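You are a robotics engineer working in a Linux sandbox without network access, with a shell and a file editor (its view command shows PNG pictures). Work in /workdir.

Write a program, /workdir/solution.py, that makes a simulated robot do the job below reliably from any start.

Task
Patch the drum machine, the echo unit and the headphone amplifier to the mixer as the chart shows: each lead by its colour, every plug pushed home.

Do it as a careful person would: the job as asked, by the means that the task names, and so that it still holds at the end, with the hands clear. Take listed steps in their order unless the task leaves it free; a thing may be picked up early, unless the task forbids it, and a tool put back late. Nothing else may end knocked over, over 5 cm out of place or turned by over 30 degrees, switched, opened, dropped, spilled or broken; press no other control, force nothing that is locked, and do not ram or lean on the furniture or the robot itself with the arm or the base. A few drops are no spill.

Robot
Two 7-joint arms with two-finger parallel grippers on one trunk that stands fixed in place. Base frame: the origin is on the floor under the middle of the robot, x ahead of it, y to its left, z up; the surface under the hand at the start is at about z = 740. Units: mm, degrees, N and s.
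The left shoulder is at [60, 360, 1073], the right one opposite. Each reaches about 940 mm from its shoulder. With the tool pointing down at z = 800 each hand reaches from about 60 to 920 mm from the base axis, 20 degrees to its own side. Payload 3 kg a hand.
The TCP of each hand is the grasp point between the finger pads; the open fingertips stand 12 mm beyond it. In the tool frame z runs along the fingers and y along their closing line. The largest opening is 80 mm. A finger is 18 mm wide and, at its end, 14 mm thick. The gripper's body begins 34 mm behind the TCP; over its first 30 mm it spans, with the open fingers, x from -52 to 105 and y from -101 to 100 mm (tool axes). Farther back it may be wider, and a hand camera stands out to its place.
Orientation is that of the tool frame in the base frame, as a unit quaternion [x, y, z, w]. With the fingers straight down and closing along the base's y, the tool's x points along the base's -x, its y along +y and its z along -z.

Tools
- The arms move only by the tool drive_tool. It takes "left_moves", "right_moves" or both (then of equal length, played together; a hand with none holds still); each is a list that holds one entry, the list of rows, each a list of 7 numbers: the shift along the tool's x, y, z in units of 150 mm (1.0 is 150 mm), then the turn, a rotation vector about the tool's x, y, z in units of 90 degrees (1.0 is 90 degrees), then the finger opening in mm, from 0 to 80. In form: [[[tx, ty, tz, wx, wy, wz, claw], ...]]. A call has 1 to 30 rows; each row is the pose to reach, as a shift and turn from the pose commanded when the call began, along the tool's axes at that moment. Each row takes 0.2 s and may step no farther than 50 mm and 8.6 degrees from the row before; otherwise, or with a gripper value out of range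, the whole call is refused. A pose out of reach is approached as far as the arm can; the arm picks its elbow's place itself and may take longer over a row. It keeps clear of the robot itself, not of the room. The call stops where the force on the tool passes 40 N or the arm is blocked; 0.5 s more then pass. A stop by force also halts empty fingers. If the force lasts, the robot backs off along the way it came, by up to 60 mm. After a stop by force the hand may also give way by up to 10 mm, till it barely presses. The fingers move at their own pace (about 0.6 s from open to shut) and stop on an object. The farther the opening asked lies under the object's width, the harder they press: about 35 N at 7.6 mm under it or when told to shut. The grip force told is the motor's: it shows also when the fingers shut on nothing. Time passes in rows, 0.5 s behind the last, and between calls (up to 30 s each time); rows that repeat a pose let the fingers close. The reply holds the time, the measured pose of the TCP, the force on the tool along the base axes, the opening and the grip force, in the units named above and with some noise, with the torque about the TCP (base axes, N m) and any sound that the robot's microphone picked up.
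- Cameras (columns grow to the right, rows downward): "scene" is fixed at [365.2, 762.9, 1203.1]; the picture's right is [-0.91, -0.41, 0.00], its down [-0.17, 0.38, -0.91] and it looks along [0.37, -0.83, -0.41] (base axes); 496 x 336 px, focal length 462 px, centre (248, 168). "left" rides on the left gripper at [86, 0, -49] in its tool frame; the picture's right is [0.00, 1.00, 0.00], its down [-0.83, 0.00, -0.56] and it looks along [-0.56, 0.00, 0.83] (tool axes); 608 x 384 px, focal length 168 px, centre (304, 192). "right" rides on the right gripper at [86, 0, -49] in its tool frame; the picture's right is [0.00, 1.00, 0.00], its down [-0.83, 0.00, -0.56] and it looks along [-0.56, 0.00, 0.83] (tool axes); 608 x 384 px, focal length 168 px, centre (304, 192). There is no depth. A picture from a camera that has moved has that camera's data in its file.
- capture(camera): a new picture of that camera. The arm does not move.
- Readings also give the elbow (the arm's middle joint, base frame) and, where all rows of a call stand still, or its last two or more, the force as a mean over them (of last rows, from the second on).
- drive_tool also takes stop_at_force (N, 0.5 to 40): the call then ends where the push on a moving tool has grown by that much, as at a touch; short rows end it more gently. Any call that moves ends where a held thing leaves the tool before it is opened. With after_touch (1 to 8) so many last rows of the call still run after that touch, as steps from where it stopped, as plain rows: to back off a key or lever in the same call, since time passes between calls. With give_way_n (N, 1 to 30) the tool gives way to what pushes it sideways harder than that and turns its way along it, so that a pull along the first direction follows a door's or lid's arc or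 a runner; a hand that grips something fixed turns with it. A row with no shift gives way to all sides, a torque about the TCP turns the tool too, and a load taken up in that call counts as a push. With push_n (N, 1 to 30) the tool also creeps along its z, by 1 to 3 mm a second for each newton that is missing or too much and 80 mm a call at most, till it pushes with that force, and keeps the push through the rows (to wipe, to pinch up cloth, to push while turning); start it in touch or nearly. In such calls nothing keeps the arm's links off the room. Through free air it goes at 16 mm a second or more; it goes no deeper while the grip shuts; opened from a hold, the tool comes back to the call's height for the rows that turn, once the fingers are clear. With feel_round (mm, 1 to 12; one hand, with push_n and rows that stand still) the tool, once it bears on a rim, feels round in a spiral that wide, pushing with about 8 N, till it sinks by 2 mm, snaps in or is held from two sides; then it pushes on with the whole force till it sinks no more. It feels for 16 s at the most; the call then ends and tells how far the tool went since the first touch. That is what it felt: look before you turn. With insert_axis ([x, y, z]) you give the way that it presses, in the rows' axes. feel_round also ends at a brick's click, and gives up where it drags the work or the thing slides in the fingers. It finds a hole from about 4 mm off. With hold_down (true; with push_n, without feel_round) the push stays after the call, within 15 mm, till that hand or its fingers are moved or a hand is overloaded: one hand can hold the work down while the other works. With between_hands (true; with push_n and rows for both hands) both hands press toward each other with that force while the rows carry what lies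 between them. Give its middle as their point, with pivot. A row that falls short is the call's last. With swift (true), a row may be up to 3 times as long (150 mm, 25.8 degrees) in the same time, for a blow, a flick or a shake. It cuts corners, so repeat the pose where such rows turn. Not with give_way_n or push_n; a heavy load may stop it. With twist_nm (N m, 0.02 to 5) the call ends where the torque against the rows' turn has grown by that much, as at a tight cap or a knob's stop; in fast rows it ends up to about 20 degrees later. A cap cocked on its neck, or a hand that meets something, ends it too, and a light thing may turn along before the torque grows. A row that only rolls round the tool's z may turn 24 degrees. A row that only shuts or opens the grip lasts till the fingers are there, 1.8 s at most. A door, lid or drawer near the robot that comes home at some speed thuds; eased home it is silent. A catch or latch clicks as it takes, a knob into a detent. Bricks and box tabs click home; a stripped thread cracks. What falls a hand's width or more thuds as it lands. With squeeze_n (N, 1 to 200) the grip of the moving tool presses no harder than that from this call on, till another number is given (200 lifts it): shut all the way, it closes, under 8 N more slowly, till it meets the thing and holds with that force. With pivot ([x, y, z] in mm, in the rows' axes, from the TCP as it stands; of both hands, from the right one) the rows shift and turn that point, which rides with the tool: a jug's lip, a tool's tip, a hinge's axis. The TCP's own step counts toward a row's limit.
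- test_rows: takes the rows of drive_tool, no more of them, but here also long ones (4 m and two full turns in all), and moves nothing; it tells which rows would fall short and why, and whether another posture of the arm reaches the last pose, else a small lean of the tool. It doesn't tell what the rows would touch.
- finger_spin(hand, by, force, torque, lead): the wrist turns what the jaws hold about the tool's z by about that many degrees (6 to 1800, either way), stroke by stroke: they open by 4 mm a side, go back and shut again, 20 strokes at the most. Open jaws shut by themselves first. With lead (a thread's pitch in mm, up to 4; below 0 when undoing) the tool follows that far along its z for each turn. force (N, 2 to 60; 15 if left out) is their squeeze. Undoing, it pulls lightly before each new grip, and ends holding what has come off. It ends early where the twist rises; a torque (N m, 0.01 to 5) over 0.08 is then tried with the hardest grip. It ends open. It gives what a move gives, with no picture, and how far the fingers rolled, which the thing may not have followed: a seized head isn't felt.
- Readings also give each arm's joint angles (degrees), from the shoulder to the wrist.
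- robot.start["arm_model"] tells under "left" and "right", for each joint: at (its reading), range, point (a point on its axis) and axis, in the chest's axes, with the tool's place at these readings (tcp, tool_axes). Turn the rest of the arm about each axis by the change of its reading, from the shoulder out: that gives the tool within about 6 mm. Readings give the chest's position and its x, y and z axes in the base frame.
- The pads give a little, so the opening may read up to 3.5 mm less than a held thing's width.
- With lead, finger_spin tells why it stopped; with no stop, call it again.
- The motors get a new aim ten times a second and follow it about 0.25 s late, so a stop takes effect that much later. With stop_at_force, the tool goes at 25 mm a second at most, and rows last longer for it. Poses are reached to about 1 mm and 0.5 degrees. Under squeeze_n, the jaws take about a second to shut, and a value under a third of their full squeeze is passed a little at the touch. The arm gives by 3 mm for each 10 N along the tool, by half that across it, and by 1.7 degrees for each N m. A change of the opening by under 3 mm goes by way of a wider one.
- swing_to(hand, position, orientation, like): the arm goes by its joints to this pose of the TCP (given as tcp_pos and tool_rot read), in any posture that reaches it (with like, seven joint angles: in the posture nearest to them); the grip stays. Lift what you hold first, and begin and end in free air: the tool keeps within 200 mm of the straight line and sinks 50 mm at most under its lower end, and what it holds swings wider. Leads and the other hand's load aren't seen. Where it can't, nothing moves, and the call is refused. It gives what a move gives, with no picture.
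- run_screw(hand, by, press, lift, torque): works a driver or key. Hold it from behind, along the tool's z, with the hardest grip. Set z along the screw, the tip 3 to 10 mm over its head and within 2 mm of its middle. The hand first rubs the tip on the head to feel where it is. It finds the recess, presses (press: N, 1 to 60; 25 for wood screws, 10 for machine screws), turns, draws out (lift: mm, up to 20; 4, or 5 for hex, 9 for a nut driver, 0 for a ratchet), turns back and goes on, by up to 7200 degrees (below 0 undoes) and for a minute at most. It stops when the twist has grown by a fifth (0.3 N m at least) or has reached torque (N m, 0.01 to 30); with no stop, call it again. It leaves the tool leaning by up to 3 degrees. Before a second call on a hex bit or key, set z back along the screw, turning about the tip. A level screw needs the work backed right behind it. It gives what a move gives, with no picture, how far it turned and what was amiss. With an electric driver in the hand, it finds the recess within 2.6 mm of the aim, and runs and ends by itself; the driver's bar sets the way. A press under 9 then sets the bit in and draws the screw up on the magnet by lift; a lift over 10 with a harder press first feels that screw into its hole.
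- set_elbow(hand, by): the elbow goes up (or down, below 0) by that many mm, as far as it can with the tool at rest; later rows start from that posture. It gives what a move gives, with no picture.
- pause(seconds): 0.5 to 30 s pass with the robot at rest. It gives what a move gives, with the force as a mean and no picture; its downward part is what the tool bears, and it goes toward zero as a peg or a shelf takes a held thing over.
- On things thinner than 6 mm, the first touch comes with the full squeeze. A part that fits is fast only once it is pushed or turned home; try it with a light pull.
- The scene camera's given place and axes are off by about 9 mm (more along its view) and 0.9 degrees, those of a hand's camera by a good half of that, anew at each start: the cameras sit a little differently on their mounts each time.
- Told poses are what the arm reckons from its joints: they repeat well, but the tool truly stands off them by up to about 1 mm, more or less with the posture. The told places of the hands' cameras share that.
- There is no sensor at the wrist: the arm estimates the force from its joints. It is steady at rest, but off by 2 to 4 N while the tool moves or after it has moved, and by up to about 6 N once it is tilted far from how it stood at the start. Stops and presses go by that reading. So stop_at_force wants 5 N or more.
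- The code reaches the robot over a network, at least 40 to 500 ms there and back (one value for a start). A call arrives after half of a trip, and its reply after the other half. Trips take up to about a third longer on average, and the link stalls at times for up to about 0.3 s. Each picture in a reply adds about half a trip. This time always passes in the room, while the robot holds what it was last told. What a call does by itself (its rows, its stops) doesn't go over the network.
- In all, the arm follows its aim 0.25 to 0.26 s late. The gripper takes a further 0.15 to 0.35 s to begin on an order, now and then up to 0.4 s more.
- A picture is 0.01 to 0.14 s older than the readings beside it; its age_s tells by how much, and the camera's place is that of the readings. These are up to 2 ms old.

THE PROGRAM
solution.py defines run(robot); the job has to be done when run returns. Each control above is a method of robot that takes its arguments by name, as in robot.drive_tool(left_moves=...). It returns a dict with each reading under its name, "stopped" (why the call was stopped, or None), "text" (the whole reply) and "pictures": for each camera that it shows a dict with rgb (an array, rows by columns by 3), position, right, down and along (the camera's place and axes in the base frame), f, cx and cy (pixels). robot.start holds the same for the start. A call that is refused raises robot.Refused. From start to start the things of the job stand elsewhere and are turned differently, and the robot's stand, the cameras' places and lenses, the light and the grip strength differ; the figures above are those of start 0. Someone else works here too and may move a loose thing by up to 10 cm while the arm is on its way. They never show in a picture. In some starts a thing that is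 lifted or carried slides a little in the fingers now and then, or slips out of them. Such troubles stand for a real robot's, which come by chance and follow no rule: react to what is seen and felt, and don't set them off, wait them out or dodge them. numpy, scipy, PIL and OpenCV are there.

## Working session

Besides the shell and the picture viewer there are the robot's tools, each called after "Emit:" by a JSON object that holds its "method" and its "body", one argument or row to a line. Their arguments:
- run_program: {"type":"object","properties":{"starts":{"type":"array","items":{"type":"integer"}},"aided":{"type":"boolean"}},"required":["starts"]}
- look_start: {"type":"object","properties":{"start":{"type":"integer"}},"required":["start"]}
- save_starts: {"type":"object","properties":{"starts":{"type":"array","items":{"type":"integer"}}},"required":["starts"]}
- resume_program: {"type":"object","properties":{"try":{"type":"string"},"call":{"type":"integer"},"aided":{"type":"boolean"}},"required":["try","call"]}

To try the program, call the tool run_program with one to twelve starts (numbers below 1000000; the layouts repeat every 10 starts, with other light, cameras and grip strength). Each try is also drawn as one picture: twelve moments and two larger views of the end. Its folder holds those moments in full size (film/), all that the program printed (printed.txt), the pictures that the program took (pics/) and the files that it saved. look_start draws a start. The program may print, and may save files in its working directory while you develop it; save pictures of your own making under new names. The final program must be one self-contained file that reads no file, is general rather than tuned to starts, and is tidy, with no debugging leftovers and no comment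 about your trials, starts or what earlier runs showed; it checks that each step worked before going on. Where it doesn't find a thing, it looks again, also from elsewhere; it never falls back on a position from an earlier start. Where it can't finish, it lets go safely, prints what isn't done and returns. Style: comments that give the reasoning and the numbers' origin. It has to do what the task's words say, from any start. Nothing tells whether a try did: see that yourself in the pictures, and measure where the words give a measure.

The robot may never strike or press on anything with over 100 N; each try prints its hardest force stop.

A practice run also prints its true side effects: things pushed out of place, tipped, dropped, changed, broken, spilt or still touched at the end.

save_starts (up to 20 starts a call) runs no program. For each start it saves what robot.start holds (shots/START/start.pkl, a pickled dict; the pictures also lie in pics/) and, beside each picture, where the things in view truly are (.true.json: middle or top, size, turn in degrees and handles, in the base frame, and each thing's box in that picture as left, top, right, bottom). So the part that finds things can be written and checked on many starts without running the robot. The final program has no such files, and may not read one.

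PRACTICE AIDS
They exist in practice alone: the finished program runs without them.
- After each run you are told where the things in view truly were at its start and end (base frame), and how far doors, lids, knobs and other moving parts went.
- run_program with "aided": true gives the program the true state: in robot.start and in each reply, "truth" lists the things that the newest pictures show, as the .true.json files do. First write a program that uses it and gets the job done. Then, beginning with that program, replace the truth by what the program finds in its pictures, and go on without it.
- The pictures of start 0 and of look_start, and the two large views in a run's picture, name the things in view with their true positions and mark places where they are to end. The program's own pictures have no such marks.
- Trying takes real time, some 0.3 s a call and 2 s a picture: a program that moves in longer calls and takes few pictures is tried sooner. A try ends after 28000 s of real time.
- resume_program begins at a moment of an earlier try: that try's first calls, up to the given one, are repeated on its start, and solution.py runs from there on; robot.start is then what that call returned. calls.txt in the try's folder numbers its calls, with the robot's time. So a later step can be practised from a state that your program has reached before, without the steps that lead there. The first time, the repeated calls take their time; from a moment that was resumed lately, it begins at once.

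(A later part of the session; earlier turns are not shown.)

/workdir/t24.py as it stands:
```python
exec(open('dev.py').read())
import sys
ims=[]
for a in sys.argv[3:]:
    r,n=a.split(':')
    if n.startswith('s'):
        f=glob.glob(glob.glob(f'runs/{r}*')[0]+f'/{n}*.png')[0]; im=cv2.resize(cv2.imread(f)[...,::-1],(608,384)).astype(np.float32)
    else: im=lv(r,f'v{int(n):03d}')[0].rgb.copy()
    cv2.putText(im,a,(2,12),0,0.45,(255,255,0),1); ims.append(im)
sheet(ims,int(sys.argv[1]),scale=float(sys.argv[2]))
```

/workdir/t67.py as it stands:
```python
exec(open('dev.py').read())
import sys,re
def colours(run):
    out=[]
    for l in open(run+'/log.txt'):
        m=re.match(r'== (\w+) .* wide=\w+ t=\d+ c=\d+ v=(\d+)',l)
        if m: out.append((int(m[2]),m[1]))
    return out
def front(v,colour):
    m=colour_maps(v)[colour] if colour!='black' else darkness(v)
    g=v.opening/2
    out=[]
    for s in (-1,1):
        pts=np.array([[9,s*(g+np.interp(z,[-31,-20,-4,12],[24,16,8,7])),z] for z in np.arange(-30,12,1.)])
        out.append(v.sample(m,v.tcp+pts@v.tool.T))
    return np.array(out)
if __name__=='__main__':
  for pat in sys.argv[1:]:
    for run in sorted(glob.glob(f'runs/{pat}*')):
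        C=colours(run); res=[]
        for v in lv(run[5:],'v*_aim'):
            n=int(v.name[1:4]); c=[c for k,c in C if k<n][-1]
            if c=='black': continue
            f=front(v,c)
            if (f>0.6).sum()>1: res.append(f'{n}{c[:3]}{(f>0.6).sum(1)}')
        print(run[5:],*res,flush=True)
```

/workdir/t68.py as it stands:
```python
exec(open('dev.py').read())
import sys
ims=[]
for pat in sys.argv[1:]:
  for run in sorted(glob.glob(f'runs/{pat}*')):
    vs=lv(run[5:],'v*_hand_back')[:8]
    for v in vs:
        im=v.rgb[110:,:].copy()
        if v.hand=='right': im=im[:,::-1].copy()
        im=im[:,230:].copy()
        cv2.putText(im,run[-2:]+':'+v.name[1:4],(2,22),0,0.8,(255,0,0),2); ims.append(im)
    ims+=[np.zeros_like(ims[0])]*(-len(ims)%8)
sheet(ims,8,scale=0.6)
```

Emit:
{"method": "run_program", "body": {
  "starts": [63,70,51,84,59,52]
}}

```text
start 63: the program ran to its end; ended at 1673 s after 865 calls; force stops 0; side effects: none; picture: runs/042_start63/film.png
truly, at the start (base frame, mm): red patch lead middle [729.0, 273.0, 743.0]; red jack plug middle [704.0, 440.0, 746.0], turned 8.0 degrees; red jack plug middle [753.0, 106.0, 746.0], turned 179.0 degrees; orange patch lead middle [787.0, 228.0, 743.0]; orange jack plug middle [780.0, 397.0, 746.0], turned -178.0 degrees; orange jack plug middle [795.0, 59.0, 746.0], turned 4.0 degrees; yellow patch lead middle [825.0, 245.0, 743.0]; yellow jack plug middle [822.0, 414.0, 746.0], turned -180.0 degrees; yellow jack plug middle [828.0, 76.0, 746.0], turned 2.0 degrees; green patch lead middle [890.0, 248.0, 743.0]; green jack plug middle [909.0, 416.0, 746.0], turned 177.0 degrees; green jack plug middle [871.0, 80.0, 746.0], turned 173.0 degrees; blue patch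 lead middle [753.0, -259.0, 743.0]; blue jack plug middle [761.0, -91.0, 746.0], turned -3.0 degrees; blue jack plug middle [746.0, -428.0, 746.0], turned -24.0 degrees; purple patch lead middle [778.0, -185.0, 743.0]
truly, at the end (base frame, mm): red patch lead middle [717.0, 166.0, 878.0]; red jack plug middle [696.0, 210.0, 796.0], turned -89.0 degrees; red jack plug middle [698.0, 90.0, 801.0], turned 140.0 degrees; orange patch lead middle [680.0, 169.0, 871.0]; orange jack plug middle [653.0, 209.0, 796.0], turned -89.0 degrees; orange jack plug middle [655.0, 89.0, 801.0], turned 143.0 degrees; yellow patch lead middle [724.0, 123.0, 872.0]; yellow jack plug middle [697.0, 168.0, 796.0], turned -89.0 degrees; yellow jack plug middle [699.0, 45.0, 801.0], turned 137.0 degrees; green patch lead middle [662.0, 108.0, 888.0]; green jack plug middle [654.0, 167.0, 796.0], turned -91.0 degrees; green jack plug middle [656.0, 44.0, 801.0], turned 140.0 degrees; blue patch lead middle [731.0, -128.0, 871.0]; blue jack plug middle [701.0, -50.0, 801.0], turned 39.0 degrees; blue jack plug middle [697.0, -190.0, 796.0], turned -88.0 degrees; purple patch lead middle [683.0, -135.0, 870.0]
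All eight leads are patched.

start 70: the program ran to its end; ended at 1567 s after 866 calls; force stops 0; side effects: none; picture: runs/042_start70/film.png
truly, at the start (base frame, mm): red patch lead middle [716.0, 115.0, 743.0]; red jack plug middle [669.0, 277.0, 747.0], turned 109.0 degrees; red jack plug middle [763.0, -48.0, 746.0], turned -1.0 degrees; orange patch lead middle [800.0, 170.0, 743.0]; orange jack plug middle [803.0, 338.0, 746.0], turned 178.0 degrees; orange jack plug middle [797.0, 1.0, 746.0], turned 0.0 degrees; yellow patch lead middle [871.0, 89.0, 745.0]; yellow jack plug middle [928.0, 249.0, 746.0], turned 165.0 degrees; yellow jack plug middle [811.0, -69.0, 746.0], turned -19.0 degrees; green patch lead middle [870.0, 126.0, 743.0]; green jack plug middle [871.0, 293.0, 746.0], turned -21.0 degrees; green jack plug middle [860.0, -39.0, 746.0], turned -47.0 degrees; blue patch lead middle [767.0, -347.0, 744.0]; blue jack plug middle [749.0, -179.0, 746.0], turned -178.0 degrees; blue jack plug middle [783.0, -515.0, 746.0], turned -6.0 degrees; purple patch lead middle [766.0, -368.0, 743.0]
truly, at the end (base frame, mm): red patch lead middle [722.0, 68.0, 875.0]; red jack plug middle [703.0, 117.0, 796.0], turned -94.0 degrees; red jack plug middle [693.0, -10.0, 801.0], turned 133.0 degrees; orange patch lead middle [681.0, 70.0, 873.0]; orange jack plug middle [660.0, 119.0, 796.0], turned -94.0 degrees; orange jack plug middle [650.0, -8.0, 801.0], turned 133.0 degrees; yellow patch lead middle [726.0, 15.0, 877.0]; yellow jack plug middle [700.0, 75.0, 796.0], turned 174.0 degrees; yellow jack plug middle [690.0, -55.0, 801.0], turned -131.0 degrees; green patch lead middle [677.0, 20.0, 879.0]; green jack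 plug middle [658.0, 77.0, 796.0], turned -95.0 degrees; green jack plug middle [648.0, -52.0, 801.0], turned 131.0 degrees; blue patch lead middle [730.0, -226.0, 866.0]; blue jack plug middle [685.0, -150.0, 801.0], turned 45.0 degrees; blue jack plug middle [707.0, -292.0, 796.0], turned -93.0 degrees; purple patch lead middle [681.0, -227.0, 841.0]
All eight leads are patched.

start 51: the program ran to its end; ended at 1642 s after 941 calls; force stops 0; side effects: none; picture: runs/042_start51/film.png
truly, at the start (base frame, mm): red patch lead middle [708.0, 91.0, 743.0]; red jack plug middle [673.0, 257.0, 747.0], turned 104.0 degrees; red jack plug middle [742.0, -74.0, 746.0], turned 22.0 degrees; orange patch lead middle [751.0, 181.0, 743.0]; orange jack plug middle [721.0, 347.0, 746.0], turned -171.0 degrees; orange jack plug middle [781.0, 15.0, 746.0], turned 30.0 degrees; yellow patch lead middle [791.0, 172.0, 743.0]; yellow jack plug middle [759.0, 337.0, 746.0], turned -170.0 degrees; yellow jack plug middle [823.0, 6.0, 746.0], turned 12.0 degrees; green patch lead middle [870.0, 151.0, 743.0]; green jack plug middle [878.0, 320.0, 746.0], turned -179.0 degrees; green jack plug middle [862.0, -18.0, 746.0], turned 177.0 degrees; blue patch lead middle [757.0, -365.0, 743.0]; blue jack plug middle [749.0, -197.0, 746.0], turned 2.0 degrees; blue jack plug middle [765.0, -534.0, 746.0], turned -19.0 degrees; purple patch lead middle [805.0, -344.0, 743.0]
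truly, at the end (base frame, mm): red patch lead middle [716.0, 70.0, 872.0]; red jack plug middle [693.0, 108.0, 796.0], turned -89.0 degrees; red jack plug middle [685.0, -5.0, 801.0], turned 139.0 degrees; orange patch lead middle [681.0, 75.0, 858.0]; orange jack plug middle [650.0, 107.0, 796.0], turned -88.0 degrees; orange jack plug middle [642.0, -5.0, 801.0], turned 141.0 degrees; yellow patch lead middle [721.0, 25.0, 865.0]; yellow jack plug middle [694.0, 66.0, 796.0], turned -90.0 degrees; yellow jack plug middle [685.0, -50.0, 801.0], turned 140.0 degrees; green patch lead middle [653.0, 9.0, 889.0]; green jack plug middle [651.0, 65.0, 796.0], turned -91.0 degrees; green jack plug middle [642.0, -50.0, 801.0], turned 139.0 degrees; blue patch lead middle [725.0, -225.0, 863.0]; blue jack plug middle [685.0, -145.0, 801.0], turned 47.0 degrees; blue jack plug middle [692.0, -288.0, 796.0], turned -87.0 degrees; purple patch lead middle [674.0, -233.0, 861.0]
All eight leads are patched.

start 84: the program ran to its end; ended at 1542 s after 870 calls; force stops 0; side effects: none; picture: runs/042_start84/film.png
truly, at the start (base frame, mm): red patch lead middle [758.0, 233.0, 743.0]; red jack plug middle [756.0, 402.0, 746.0], turned 179.0 degrees; red jack plug middle [761.0, 64.0, 746.0], turned 179.0 degrees; orange patch lead middle [796.0, 238.0, 743.0]; orange jack plug middle [797.0, 407.0, 746.0], turned 179.0 degrees; orange jack plug middle [796.0, 69.0, 746.0], turned 1.0 degrees; yellow patch lead middle [837.0, 221.0, 743.0]; yellow jack plug middle [842.0, 390.0, 746.0], turned 178.0 degrees; yellow jack plug middle [831.0, 52.0, 746.0], turned -1.0 degrees; green patch lead middle [901.0, 193.0, 743.0]; green jack plug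 middle [931.0, 360.0, 746.0], turned 173.0 degrees; green jack plug middle [872.0, 27.0, 746.0], turned 170.0 degrees; blue patch lead middle [758.0, -248.0, 744.0]; blue jack plug middle [764.0, -80.0, 746.0], turned 167.0 degrees; blue jack plug middle [762.0, -417.0, 746.0], turned -72.0 degrees; purple patch lead middle [790.0, -187.0, 743.0]
truly, at the end (base frame, mm): red patch lead middle [730.0, 166.0, 871.0]; red jack plug middle [708.0, 216.0, 796.0], turned -95.0 degrees; red jack plug middle [696.0, 89.0, 801.0], turned 135.0 degrees; orange patch lead middle [693.0, 172.0, 859.0]; orange jack plug middle [665.0, 219.0, 796.0], turned -93.0 degrees; orange jack plug middle [653.0, 93.0, 801.0], turned 138.0 degrees; yellow patch lead middle [732.0, 124.0, 861.0]; yellow jack plug middle [705.0, 174.0, 796.0], turned -94.0 degrees; yellow jack plug middle [692.0, 45.0, 801.0], turned 136.0 degrees; green patch lead middle [674.0, 117.0, 884.0]; green jack plug middle [662.0, 177.0, 796.0], turned -96.0 degrees; green jack plug middle [649.0, 48.0, 801.0], turned 136.0 degrees; blue patch lead middle [717.0, -129.0, 865.0]; blue jack plug middle [684.0, -50.0, 801.0], turned 36.0 degrees; blue jack plug middle [679.0, -187.0, 796.0], turned -89.0 degrees; purple patch lead middle [671.0, -131.0, 860.0]
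All eight leads are patched.

start 59: the program ran to its end; ended at 1494 s after 871 calls; force stops 0; side effects: none; picture: runs/042_start59/film.png
truly, at the start (base frame, mm): red patch lead middle [733.0, 137.0, 743.0]; red jack plug middle [733.0, 306.0, 746.0], turned 178.0 degrees; red jack plug middle [734.0, -32.0, 746.0], turned 179.0 degrees; orange patch lead middle [774.0, 55.0, 743.0]; orange jack plug middle [794.0, 222.0, 746.0], turned 172.0 degrees; orange jack plug middle [753.0, -113.0, 746.0], turned -6.0 degrees; yellow patch lead middle [825.0, 96.0, 743.0]; yellow jack plug middle [837.0, 265.0, 746.0], turned 175.0 degrees; yellow jack plug middle [812.0, -72.0, 746.0], turned -3.0 degrees; green patch lead middle [884.0, 35.0, 743.0]; green jack plug middle [881.0, 204.0, 746.0], turned -176.0 degrees; green jack plug middle [887.0, -134.0, 746.0], turned -179.0 degrees; blue patch lead middle [746.0, -383.0, 743.0]; blue jack plug middle [750.0, -214.0, 746.0], turned -2.0 degrees; blue jack plug middle [741.0, -552.0, 746.0], turned -23.0 degrees; purple patch lead middle [788.0, -436.0, 743.0]
truly, at the end (base frame, mm): red patch lead middle [706.0, 29.0, 875.0]; red jack plug middle [680.0, 77.0, 796.0], turned -88.0 degrees; red jack plug middle [688.0, -51.0, 801.0], turned 136.0 degrees; orange patch lead middle [667.0, 32.0, 869.0]; orange jack plug middle [637.0, 75.0, 796.0], turned -88.0 degrees; orange jack plug middle [645.0, -51.0, 801.0], turned 138.0 degrees; yellow patch lead middle [711.0, -13.0, 869.0]; yellow jack plug middle [681.0, 35.0, 796.0], turned -87.0 degrees; yellow jack plug middle [687.0, -96.0, 801.0], turned 137.0 degrees; green patch lead middle [660.0, -24.0, 883.0]; green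 jack plug middle [638.0, 33.0, 796.0], turned -86.0 degrees; green jack plug middle [644.0, -96.0, 801.0], turned 140.0 degrees; blue patch lead middle [728.0, -272.0, 857.0]; blue jack plug middle [687.0, -191.0, 801.0], turned 37.0 degrees; blue jack plug middle [693.0, -334.0, 796.0], turned -86.0 degrees; purple patch lead middle [682.0, -276.0, 858.0]
All eight leads are patched.

start 52: the program ran to its end; ended at 1630 s after 895 calls; force stops 0; side effects: none; picture: runs/042_start52/film.png
truly, at the start (base frame, mm): red patch lead middle [742.0, 176.0, 743.0]; red jack plug middle [732.0, 344.0, 746.0], turned 163.0 degrees; red jack plug middle [753.0, 7.0, 746.0], turned 5.0 degrees; orange patch lead middle [783.0, 195.0, 743.0]; orange jack plug middle [771.0, 364.0, 746.0], turned -177.0 degrees; orange jack plug middle [795.0, 26.0, 746.0], turned 5.0 degrees; yellow patch lead middle [825.0, 224.0, 743.0]; yellow jack plug middle [824.0, 393.0, 746.0], turned 180.0 degrees; yellow jack plug middle [827.0, 55.0, 746.0], turned 1.0 degrees; green patch lead middle [868.0, 207.0, 743.0]; green jack plug middle [878.0, 376.0, 746.0], turned 180.0 degrees; green jack plug middle [857.0, 38.0, 746.0], turned 176.0 degrees; blue patch lead middle [744.0, -238.0, 743.0]; blue jack plug middle [743.0, -69.0, 746.0], turned 0.0 degrees; purple patch lead middle [776.0, -307.0, 743.0]; purple jack plug middle [783.0, -138.0, 746.0], turned 14.0 degrees
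truly, at the end (base frame, mm): red patch lead middle [717.0, 113.0, 870.0]; red jack plug middle [694.0, 166.0, 796.0], turned -96.0 degrees; red jack plug middle [694.0, 35.0, 801.0], turned 143.0 degrees; orange patch lead middle [676.0, 119.0, 873.0]; orange jack plug middle [651.0, 170.0, 796.0], turned -96.0 degrees; orange jack plug middle [651.0, 38.0, 801.0], turned 140.0 degrees; yellow patch lead middle [722.0, 73.0, 864.0]; yellow jack plug middle [690.0, 124.0, 796.0], turned -96.0 degrees; yellow jack plug middle [691.0, -9.0, 801.0], turned 131.0 degrees; green patch lead middle [668.0, 69.0, 879.0]; green jack plug middle [647.0, 128.0, 796.0], turned -95.0 degrees; green jack plug middle [648.0, -7.0, 801.0], turned 131.0 degrees; blue patch lead middle [726.0, -185.0, 866.0]; blue jack plug middle [687.0, -104.0, 801.0], turned 35.0 degrees; blue jack plug middle [698.0, -249.0, 796.0], turned -92.0 degrees; purple patch lead middle [681.0, -188.0, 863.0]
All eight leads are patched.
```

```bash
cd /workdir && cp -r src src_v9 && python tr.py 042; python t67.py 042; python t68.py 042; cat t64.py
```

```text
042_start51 clean: 8 DONE
    red c136 v40  free_lead 
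    red c161 v44  <another lead lies across the red plug>
    red c180 v52 
    gre c424 v99 
042_start52 clean: 7 DONE
    red c131 v35 |  track drum machine [-3.2 3.9 -0. 2.7] pS|pS
    blu c433 v82  <the fingers met something beside the blue plug>
    blu c455 v90 
042_start59 clean: 8 DONE
    gre c344 v73 
042_start63 clean: 7 DONE
    red c142 v40 |  track drum machine [-3.7 3. 0. 2.6] pSp|pS
    gre c337 v73 
042_start70 clean: 7 DONE
    yel c35 v21 
    red c152 v41  free_lead 
    blu c468 v92  plough20 |pS|pSp
042_start84 clean: 8 DONE
042_start51
042_start52
042_start59
042_start63
042_start70
042_start84
# final inspect views of each run: 2 per run
exec(open('dev.py').read())
import sys,os
ims=[]
for d in sorted(glob.glob(f'runs/{sys.argv[1]}*')):
    run=d[5:]; names=sorted(os.path.basename(f)[:-4] for f in glob.glob(f'{d}/v*.pkl'))
    for n in (names[-7],names[-3]):
        im=lv(run,n)[0].rgb[20:250,84:524].copy(); cv2.putText(im,run,(2,12),0,0.45,(255,255,0),1); ims.append(im)
sheet(ims,4,scale=1.1)
```

View /workdir/v/a.png

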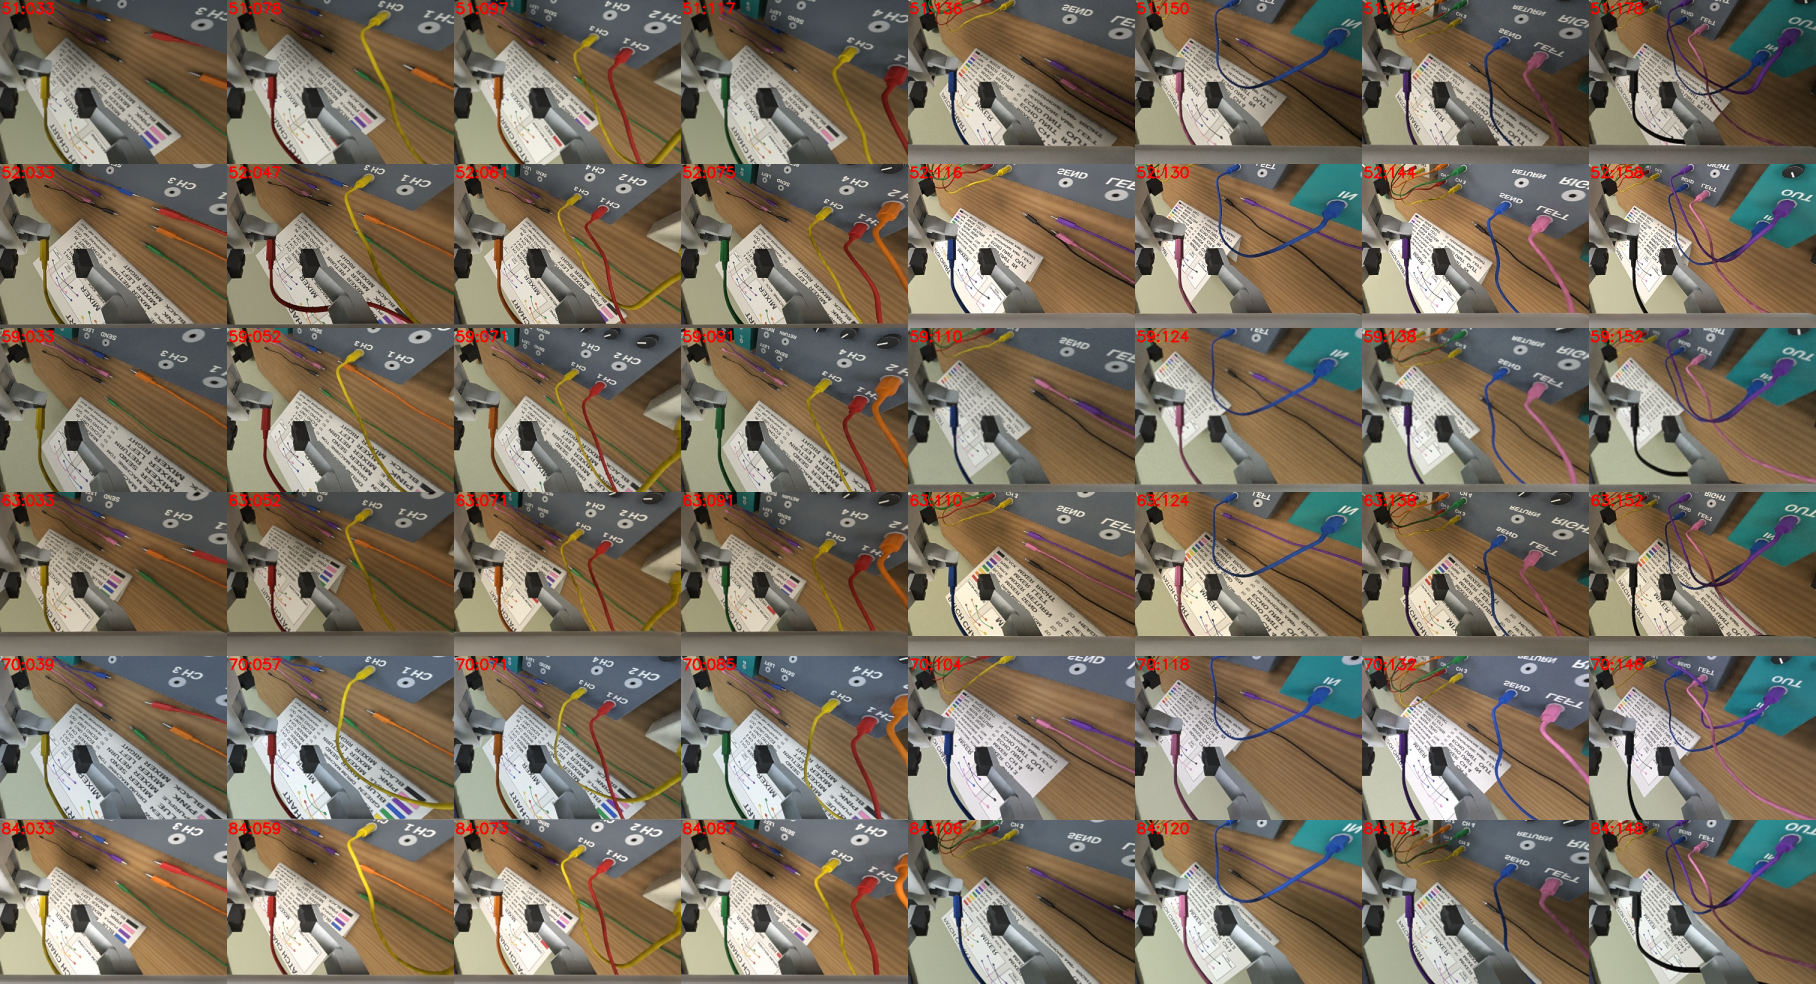

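```bash
cd /workdir && python t64.py 042 && cp v/a.png v/b.png && python t64.py 041
```

```text
(no output)
```

View /workdir/v/b.png

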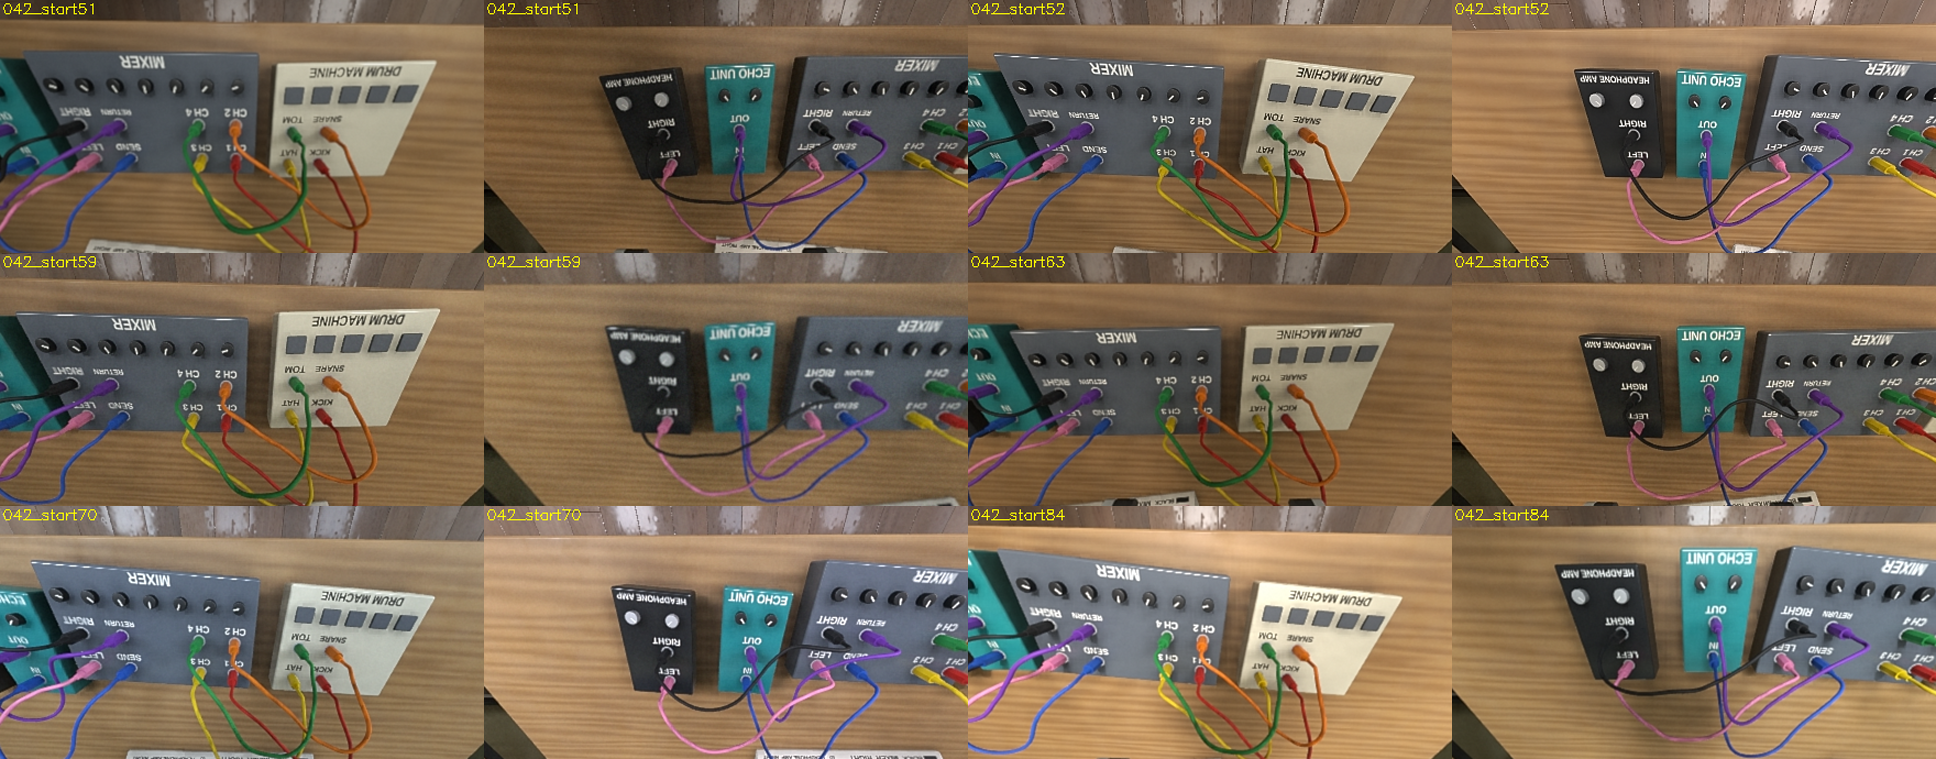

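View /workdir/v/a.png

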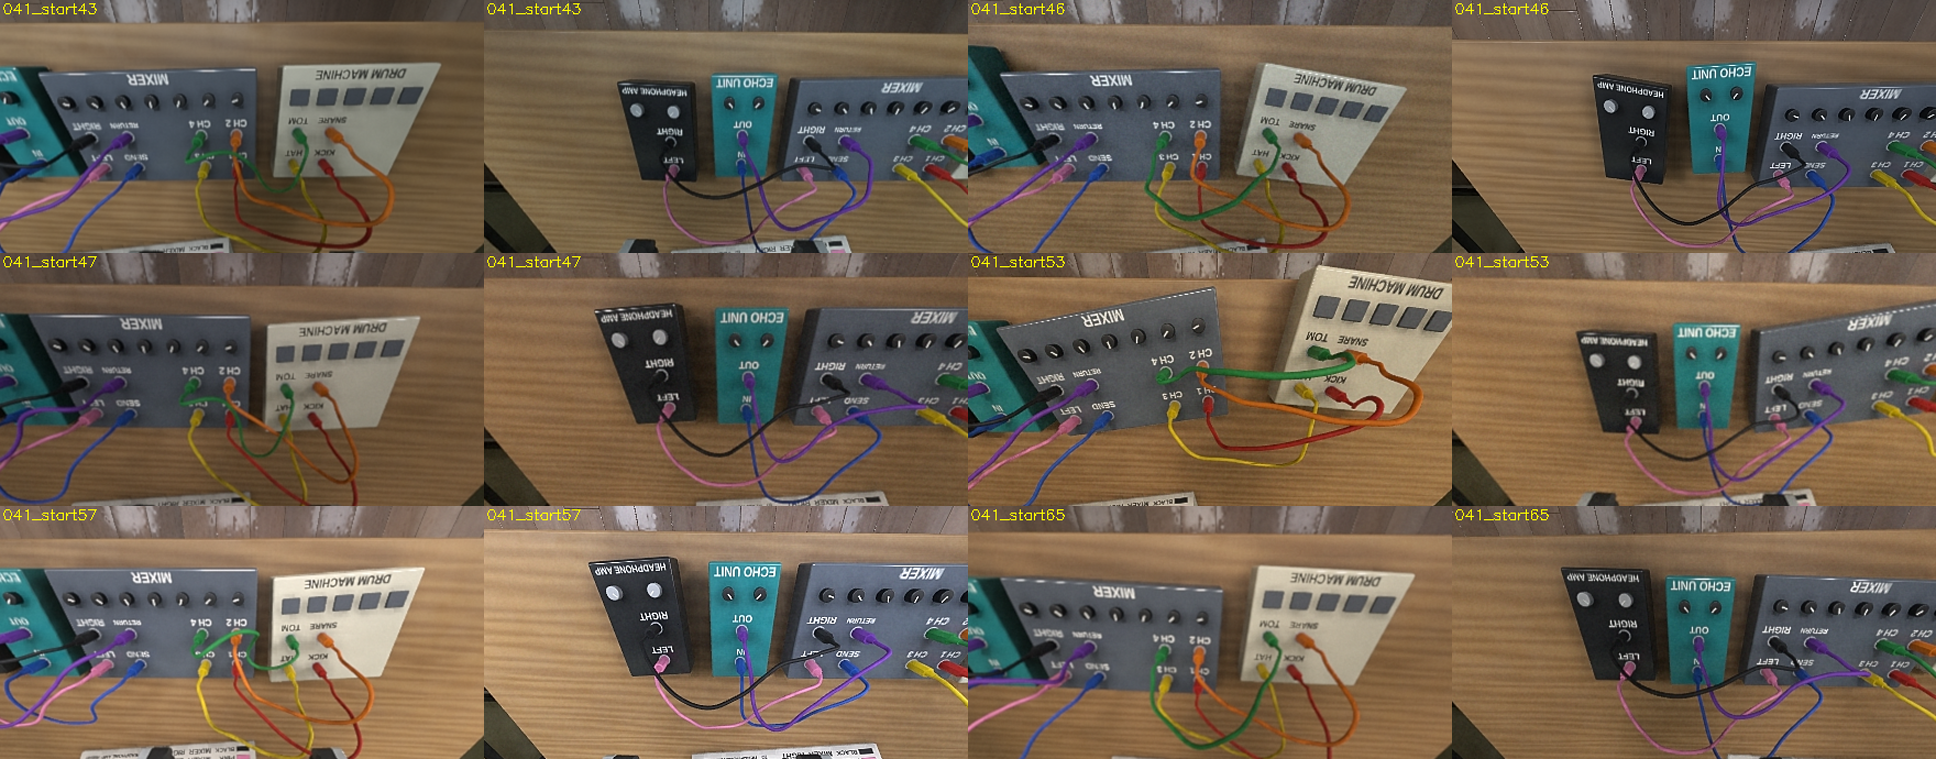

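```bash
cd /workdir && sed -n '/== blue/,/== pink/p' runs/042_start52/log.txt | grep -v "== ready" | cut -c1-230 | head -24; echo; sed -n '/== green/,/== blue/p' runs/041_start47/log.txt | grep -v "== ready" | cut -c1-230; echo; sed -n '/== yellow/,/== orange/p' runs/042_start63/log.txt | cut -c1-200; python t24.py 2 1.2 042_start52:87 042_start52:88 042_start52:89 042_start52:s090 041_start53:66 041_start53:s067
```

```text
== blue IN wide=False t=778 c=433 v=82
  plugs [ 745.9 -404.2  746. ] b-90 z0.00 s0.93; [741.8 -70.9 747.1] b91 z-0.01 s0.91; plans 6.0 [ 746.6 -404.2  755.2] [ -0.   4.   0. -90.]; t=793 c=441
  note spares (4.7, 1.5) [ 745.5 -404.6  746. ] 0.9314606119310097 (np.float64(4.495212129090144), array([ 745.5, -404.6,  756.7]), 22.0)
  note run up 0.0 [ 24.4 -68.9   0. ]
blue lead: the fingers met something beside the blue plug
  [v089_l_trouble t=808 c=448 w=20.4 F=[0.3, -1.2, -0.6] M=[-0.01, 0.0, 0.17] q3=-0.3]
  [v090_r_trouble t=808 c=448 w=21.8 F=[3.0, 1.2, 1.4] M=[-0.36, 0.29, 0.34] q3=-12.3]
== blue IN wide=True t=818 c=455 v=90
  plugs [ 745.9 -403.7  746. ] b-90 z0.00 s0.93; [742.2 -70.  746. ] b91 z0.00 s0.92; plans t=850 c=479
  note bring right [ 745.9 -403.7  746. ] (np.float64(3.0), array([ 98.3, -10. ,   0. ])) [ 734.  -428.2  774.9]
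  note spares (1.5,) [ 745.8 -402.7  746. ] 0.9210160722838607 (np.float64(3.066660579771418), array([ 745.9, -403.2,  754.9]), 31.6)
  note run up 0.0 [ 24.4 -70.1   0. ]
  note width 10.9
  note place [ 733.9 -427.2  774.9] [ 4.  -0.2  0.  87.1]
== blue IN wide=False t=888 c=491 v=104
  plugs [ 733.3 -429.4  746. ] b-92 z0.00 s0.93; [740.5 -95.2 746.8] b86 z0.01 s0.92; plans 1.1 [ 733.3 -429.4  753.5] [  0.  -0.   0. -92.]; t=899 c=499
  note spares (1.5,) [ 732.9 -429.9  746. ] 0.9365979054363376 (np.float64(0.20286345700790023), array([ 732.9, -429.9,  753.5]), 22.0)
  note run up 0.0 [ 36.9 -45.    0. ]
  note width 11.1
  plugs [ 726.5  -54.6 1080.6] b73 z-1.00 s0.94; plans t=980 c=539
  plugs [ 726.5  -54.6 1080.7] b73 z-1.00 s0.94; plans t=982 c=541
  aim right ('echo unit', 'IN') [ 697.7 -247.7  785.7]
  push [-0.   0.  11.4] [0.4, 2.8, 1.7] stop  t=1009 c=558
  push [-0.9  0.  -1.1] [-0.2, 1.3, 2.2] stop SNAP t=1013 c=559

== green TOM wide=False t=552 c=324 v=63
  plugs [770.5 306.8 746. ] b94 z0.00 s0.98; [817.1 -21.8 746. ] b-82 z0.00 s0.85; plans 0.3 [770.5 306.8 753.5] [ 0. -0.  0. 94.]; 6.4 [815.4 -18.9 758. ] [-28. -12.   0. -73.]; t=562 c=332
  note spares (1.5,) [770.3 306.6 746. ] 0.9827098251292485 (np.float64(0.018595041322314047), array([770.3, 306.6, 753.5]), 22.0)
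  note run up 0.0
  note width 10.9
  plugs [ 725.6   54.6 1082.3] b-89 z-1.00 s0.92; [ 698.3   48.3 1079.2] b-165 z-0.03 s0.55; plans t=638 c=369
  plugs [ 725.5   54.6 1082.3] b-107 z-1.00 s0.92; [ 699.8   48.5 1079.2] b-166 z-0.02 s0.56; plans t=640 c=371
  aim left ('drum machine', 'TOM') [650.9  18.4 784.9]
  push [ 0.2 -0.8  6.2] [0.2, 0.9, 0.3] stop  t=665 c=388
  push [ 1.3 -1.   4.2] [-1.0, 0.8, 0.6] stop  t=672 c=389
  push [ 1.3 -0.8  2.4] [-1.5, 1.4, -1.7] stop  t=674 c=390
  push [ 1.7 -1.   6.6] [-1.2, 2.4, 0.1] stop SNAP t=681 c=394
  note shift 0
  swing right [-13.8  19.7  -0.6  98.    0.4  62.4 -14.7] None
  aim left ('mixer', 'CH 4') [651.   18.7 784.9]
  push [-0.6 -0.5  4.6] [-0.8, 1.6, -0.3] stop  t=721 c=423
  push [-0.6 -0.8  0.1] [-1.8, 2.4, 0.7] stop SNAP t=723 c=424
  swing left [-13.7  19.6  -0.5  98.1  -0.1  62.3 -14.3] None
== blue IN wide=False t=745 c=439 v=82

== yellow HAT wide=False t=50 c=35 v=21
  plugs [821.3 412.  746. ] b91 z0.00 s0.96; [826.4  78.6 746. ] b-88 z0.00 s0.92; plans 0.6 [821.3 412.  753.5] [ 0. -0.  0. 91.]; 5.3 [826.3  81.8 756.4] [-30.  -1.   0.  92.]; t=66 c=43
  note spares (1.5,) [821.5 411.8 746. ] 0.952954689231128 (np.float64(0.018595041322314047), array([821.5, 411.8, 753.5]), 22.0)
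  note run up 0.0 [-42.2 -18.4   0. ]
  note width 11.0
  plugs [ 727.7   53.  1081.4] b-102 z-1.00 s0.91; plans t=148 c=80
  plugs [ 727.3   52.9 1081.4] b-99 z-1.00 s0.90; plans t=150 c=82
  aim left ('drum machine', 'HAT') [696.7 163.5 785.3]
  push [ 0.3 -0.1  6.3] [-2.2, 1.5, 3.7] stop  t=178 c=98
  push [ 0.7 -0.4  0.5] [-0.6, -1.5, 2.5] stop SNAP t=186 c=99
  push [ 0.6 -0.5  0.5] [-0.2, -1.8, 1.2] stop  t=188 c=100
  note shift 0
  swing right [-13.7  19.6  -0.7  98.1   0.1  62.4 -14.6] None
  aim left ('mixer', 'CH 3') [696.9 163.6 785.3]
  push [ 1.  -0.3  5.5] [0.5, -0.4, 3.4] stop  t=232 c=127
  push [ 0.3 -0.5 -0.2] [-1.3, 0.4, 3.1] stop SNAP t=239 c=128
  push [ 0.3 -0.5 -0.2] [-1.0, -0.1, 3.7] stop  t=241 c=129
== ready green [869.6  83.4 746. ] b-96 s0.97; [907.2 412.3 746. ] b83 s0.95; t=261 c=142 v=40
== red KICK wide=False t=261 c=142 v=40
  plugs [703.7 437.9 746. ] b99 z0.00 s0.96; [751.4 109.6 746. ] b-82 z0.00 s0.89; plans 0.6 [703.7 437.9 753.5] [ 0. -0.  0. 99.]; t=276 c=150
  note spares (1.5,) [703.6 437.6 746. ] 0.9694401150264891 (np.float64(0.018595041322314047), array([703.6, 437.6, 753.5]), 22.0)
  note run up 0.0
  note width 11.0
  plugs [ 725.8   54.4 1081.4] b-98 z-1.00 s0.93; plans t=353 c=183
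  plugs [ 725.4   54.3 1081.3] b-101 z-1.00 s0.93; plans t=356 c=185
  aim left ('drum machine', 'KICK') [697.8 205.6 785.3]
  track drum machine [-3.7  3.   0.   2.6]
  push [ 1.  -0.5  5.9] [0.6, -0.2, 2.0] stop  t=387 c=205
  push [ 0.7 -0.3  0.3] [-1.9, -0.3, 3.2] stop SNAP t=395 c=206
  push [ 0.7 -0.3  0.3] [-1.6, 0.4, 3.1] stop  t=397 c=207
  note shift 0
  swing right [-14.2  19.7  -0.1  98.1   0.2  62.3 -14.6] None
  aim left ('mixer', 'CH 1') [695.  210.7 785.3]
  push [ 0.8 -0.8  4.6] [0.5, 0.0, 3.1] stop  t=438 c=231
  push [ 1.  -0.6 -1. ] [-0.5, -0.1, 3.5] stop SNAP t=440 c=232
== ready green [907.2 412.4 746. ] b83 s0.95; [869.8  84.6 746. ] b-96 s0.83; t=461 c=245 v=59
== orange SNARE wide=False t=461 c=245 v=59
```

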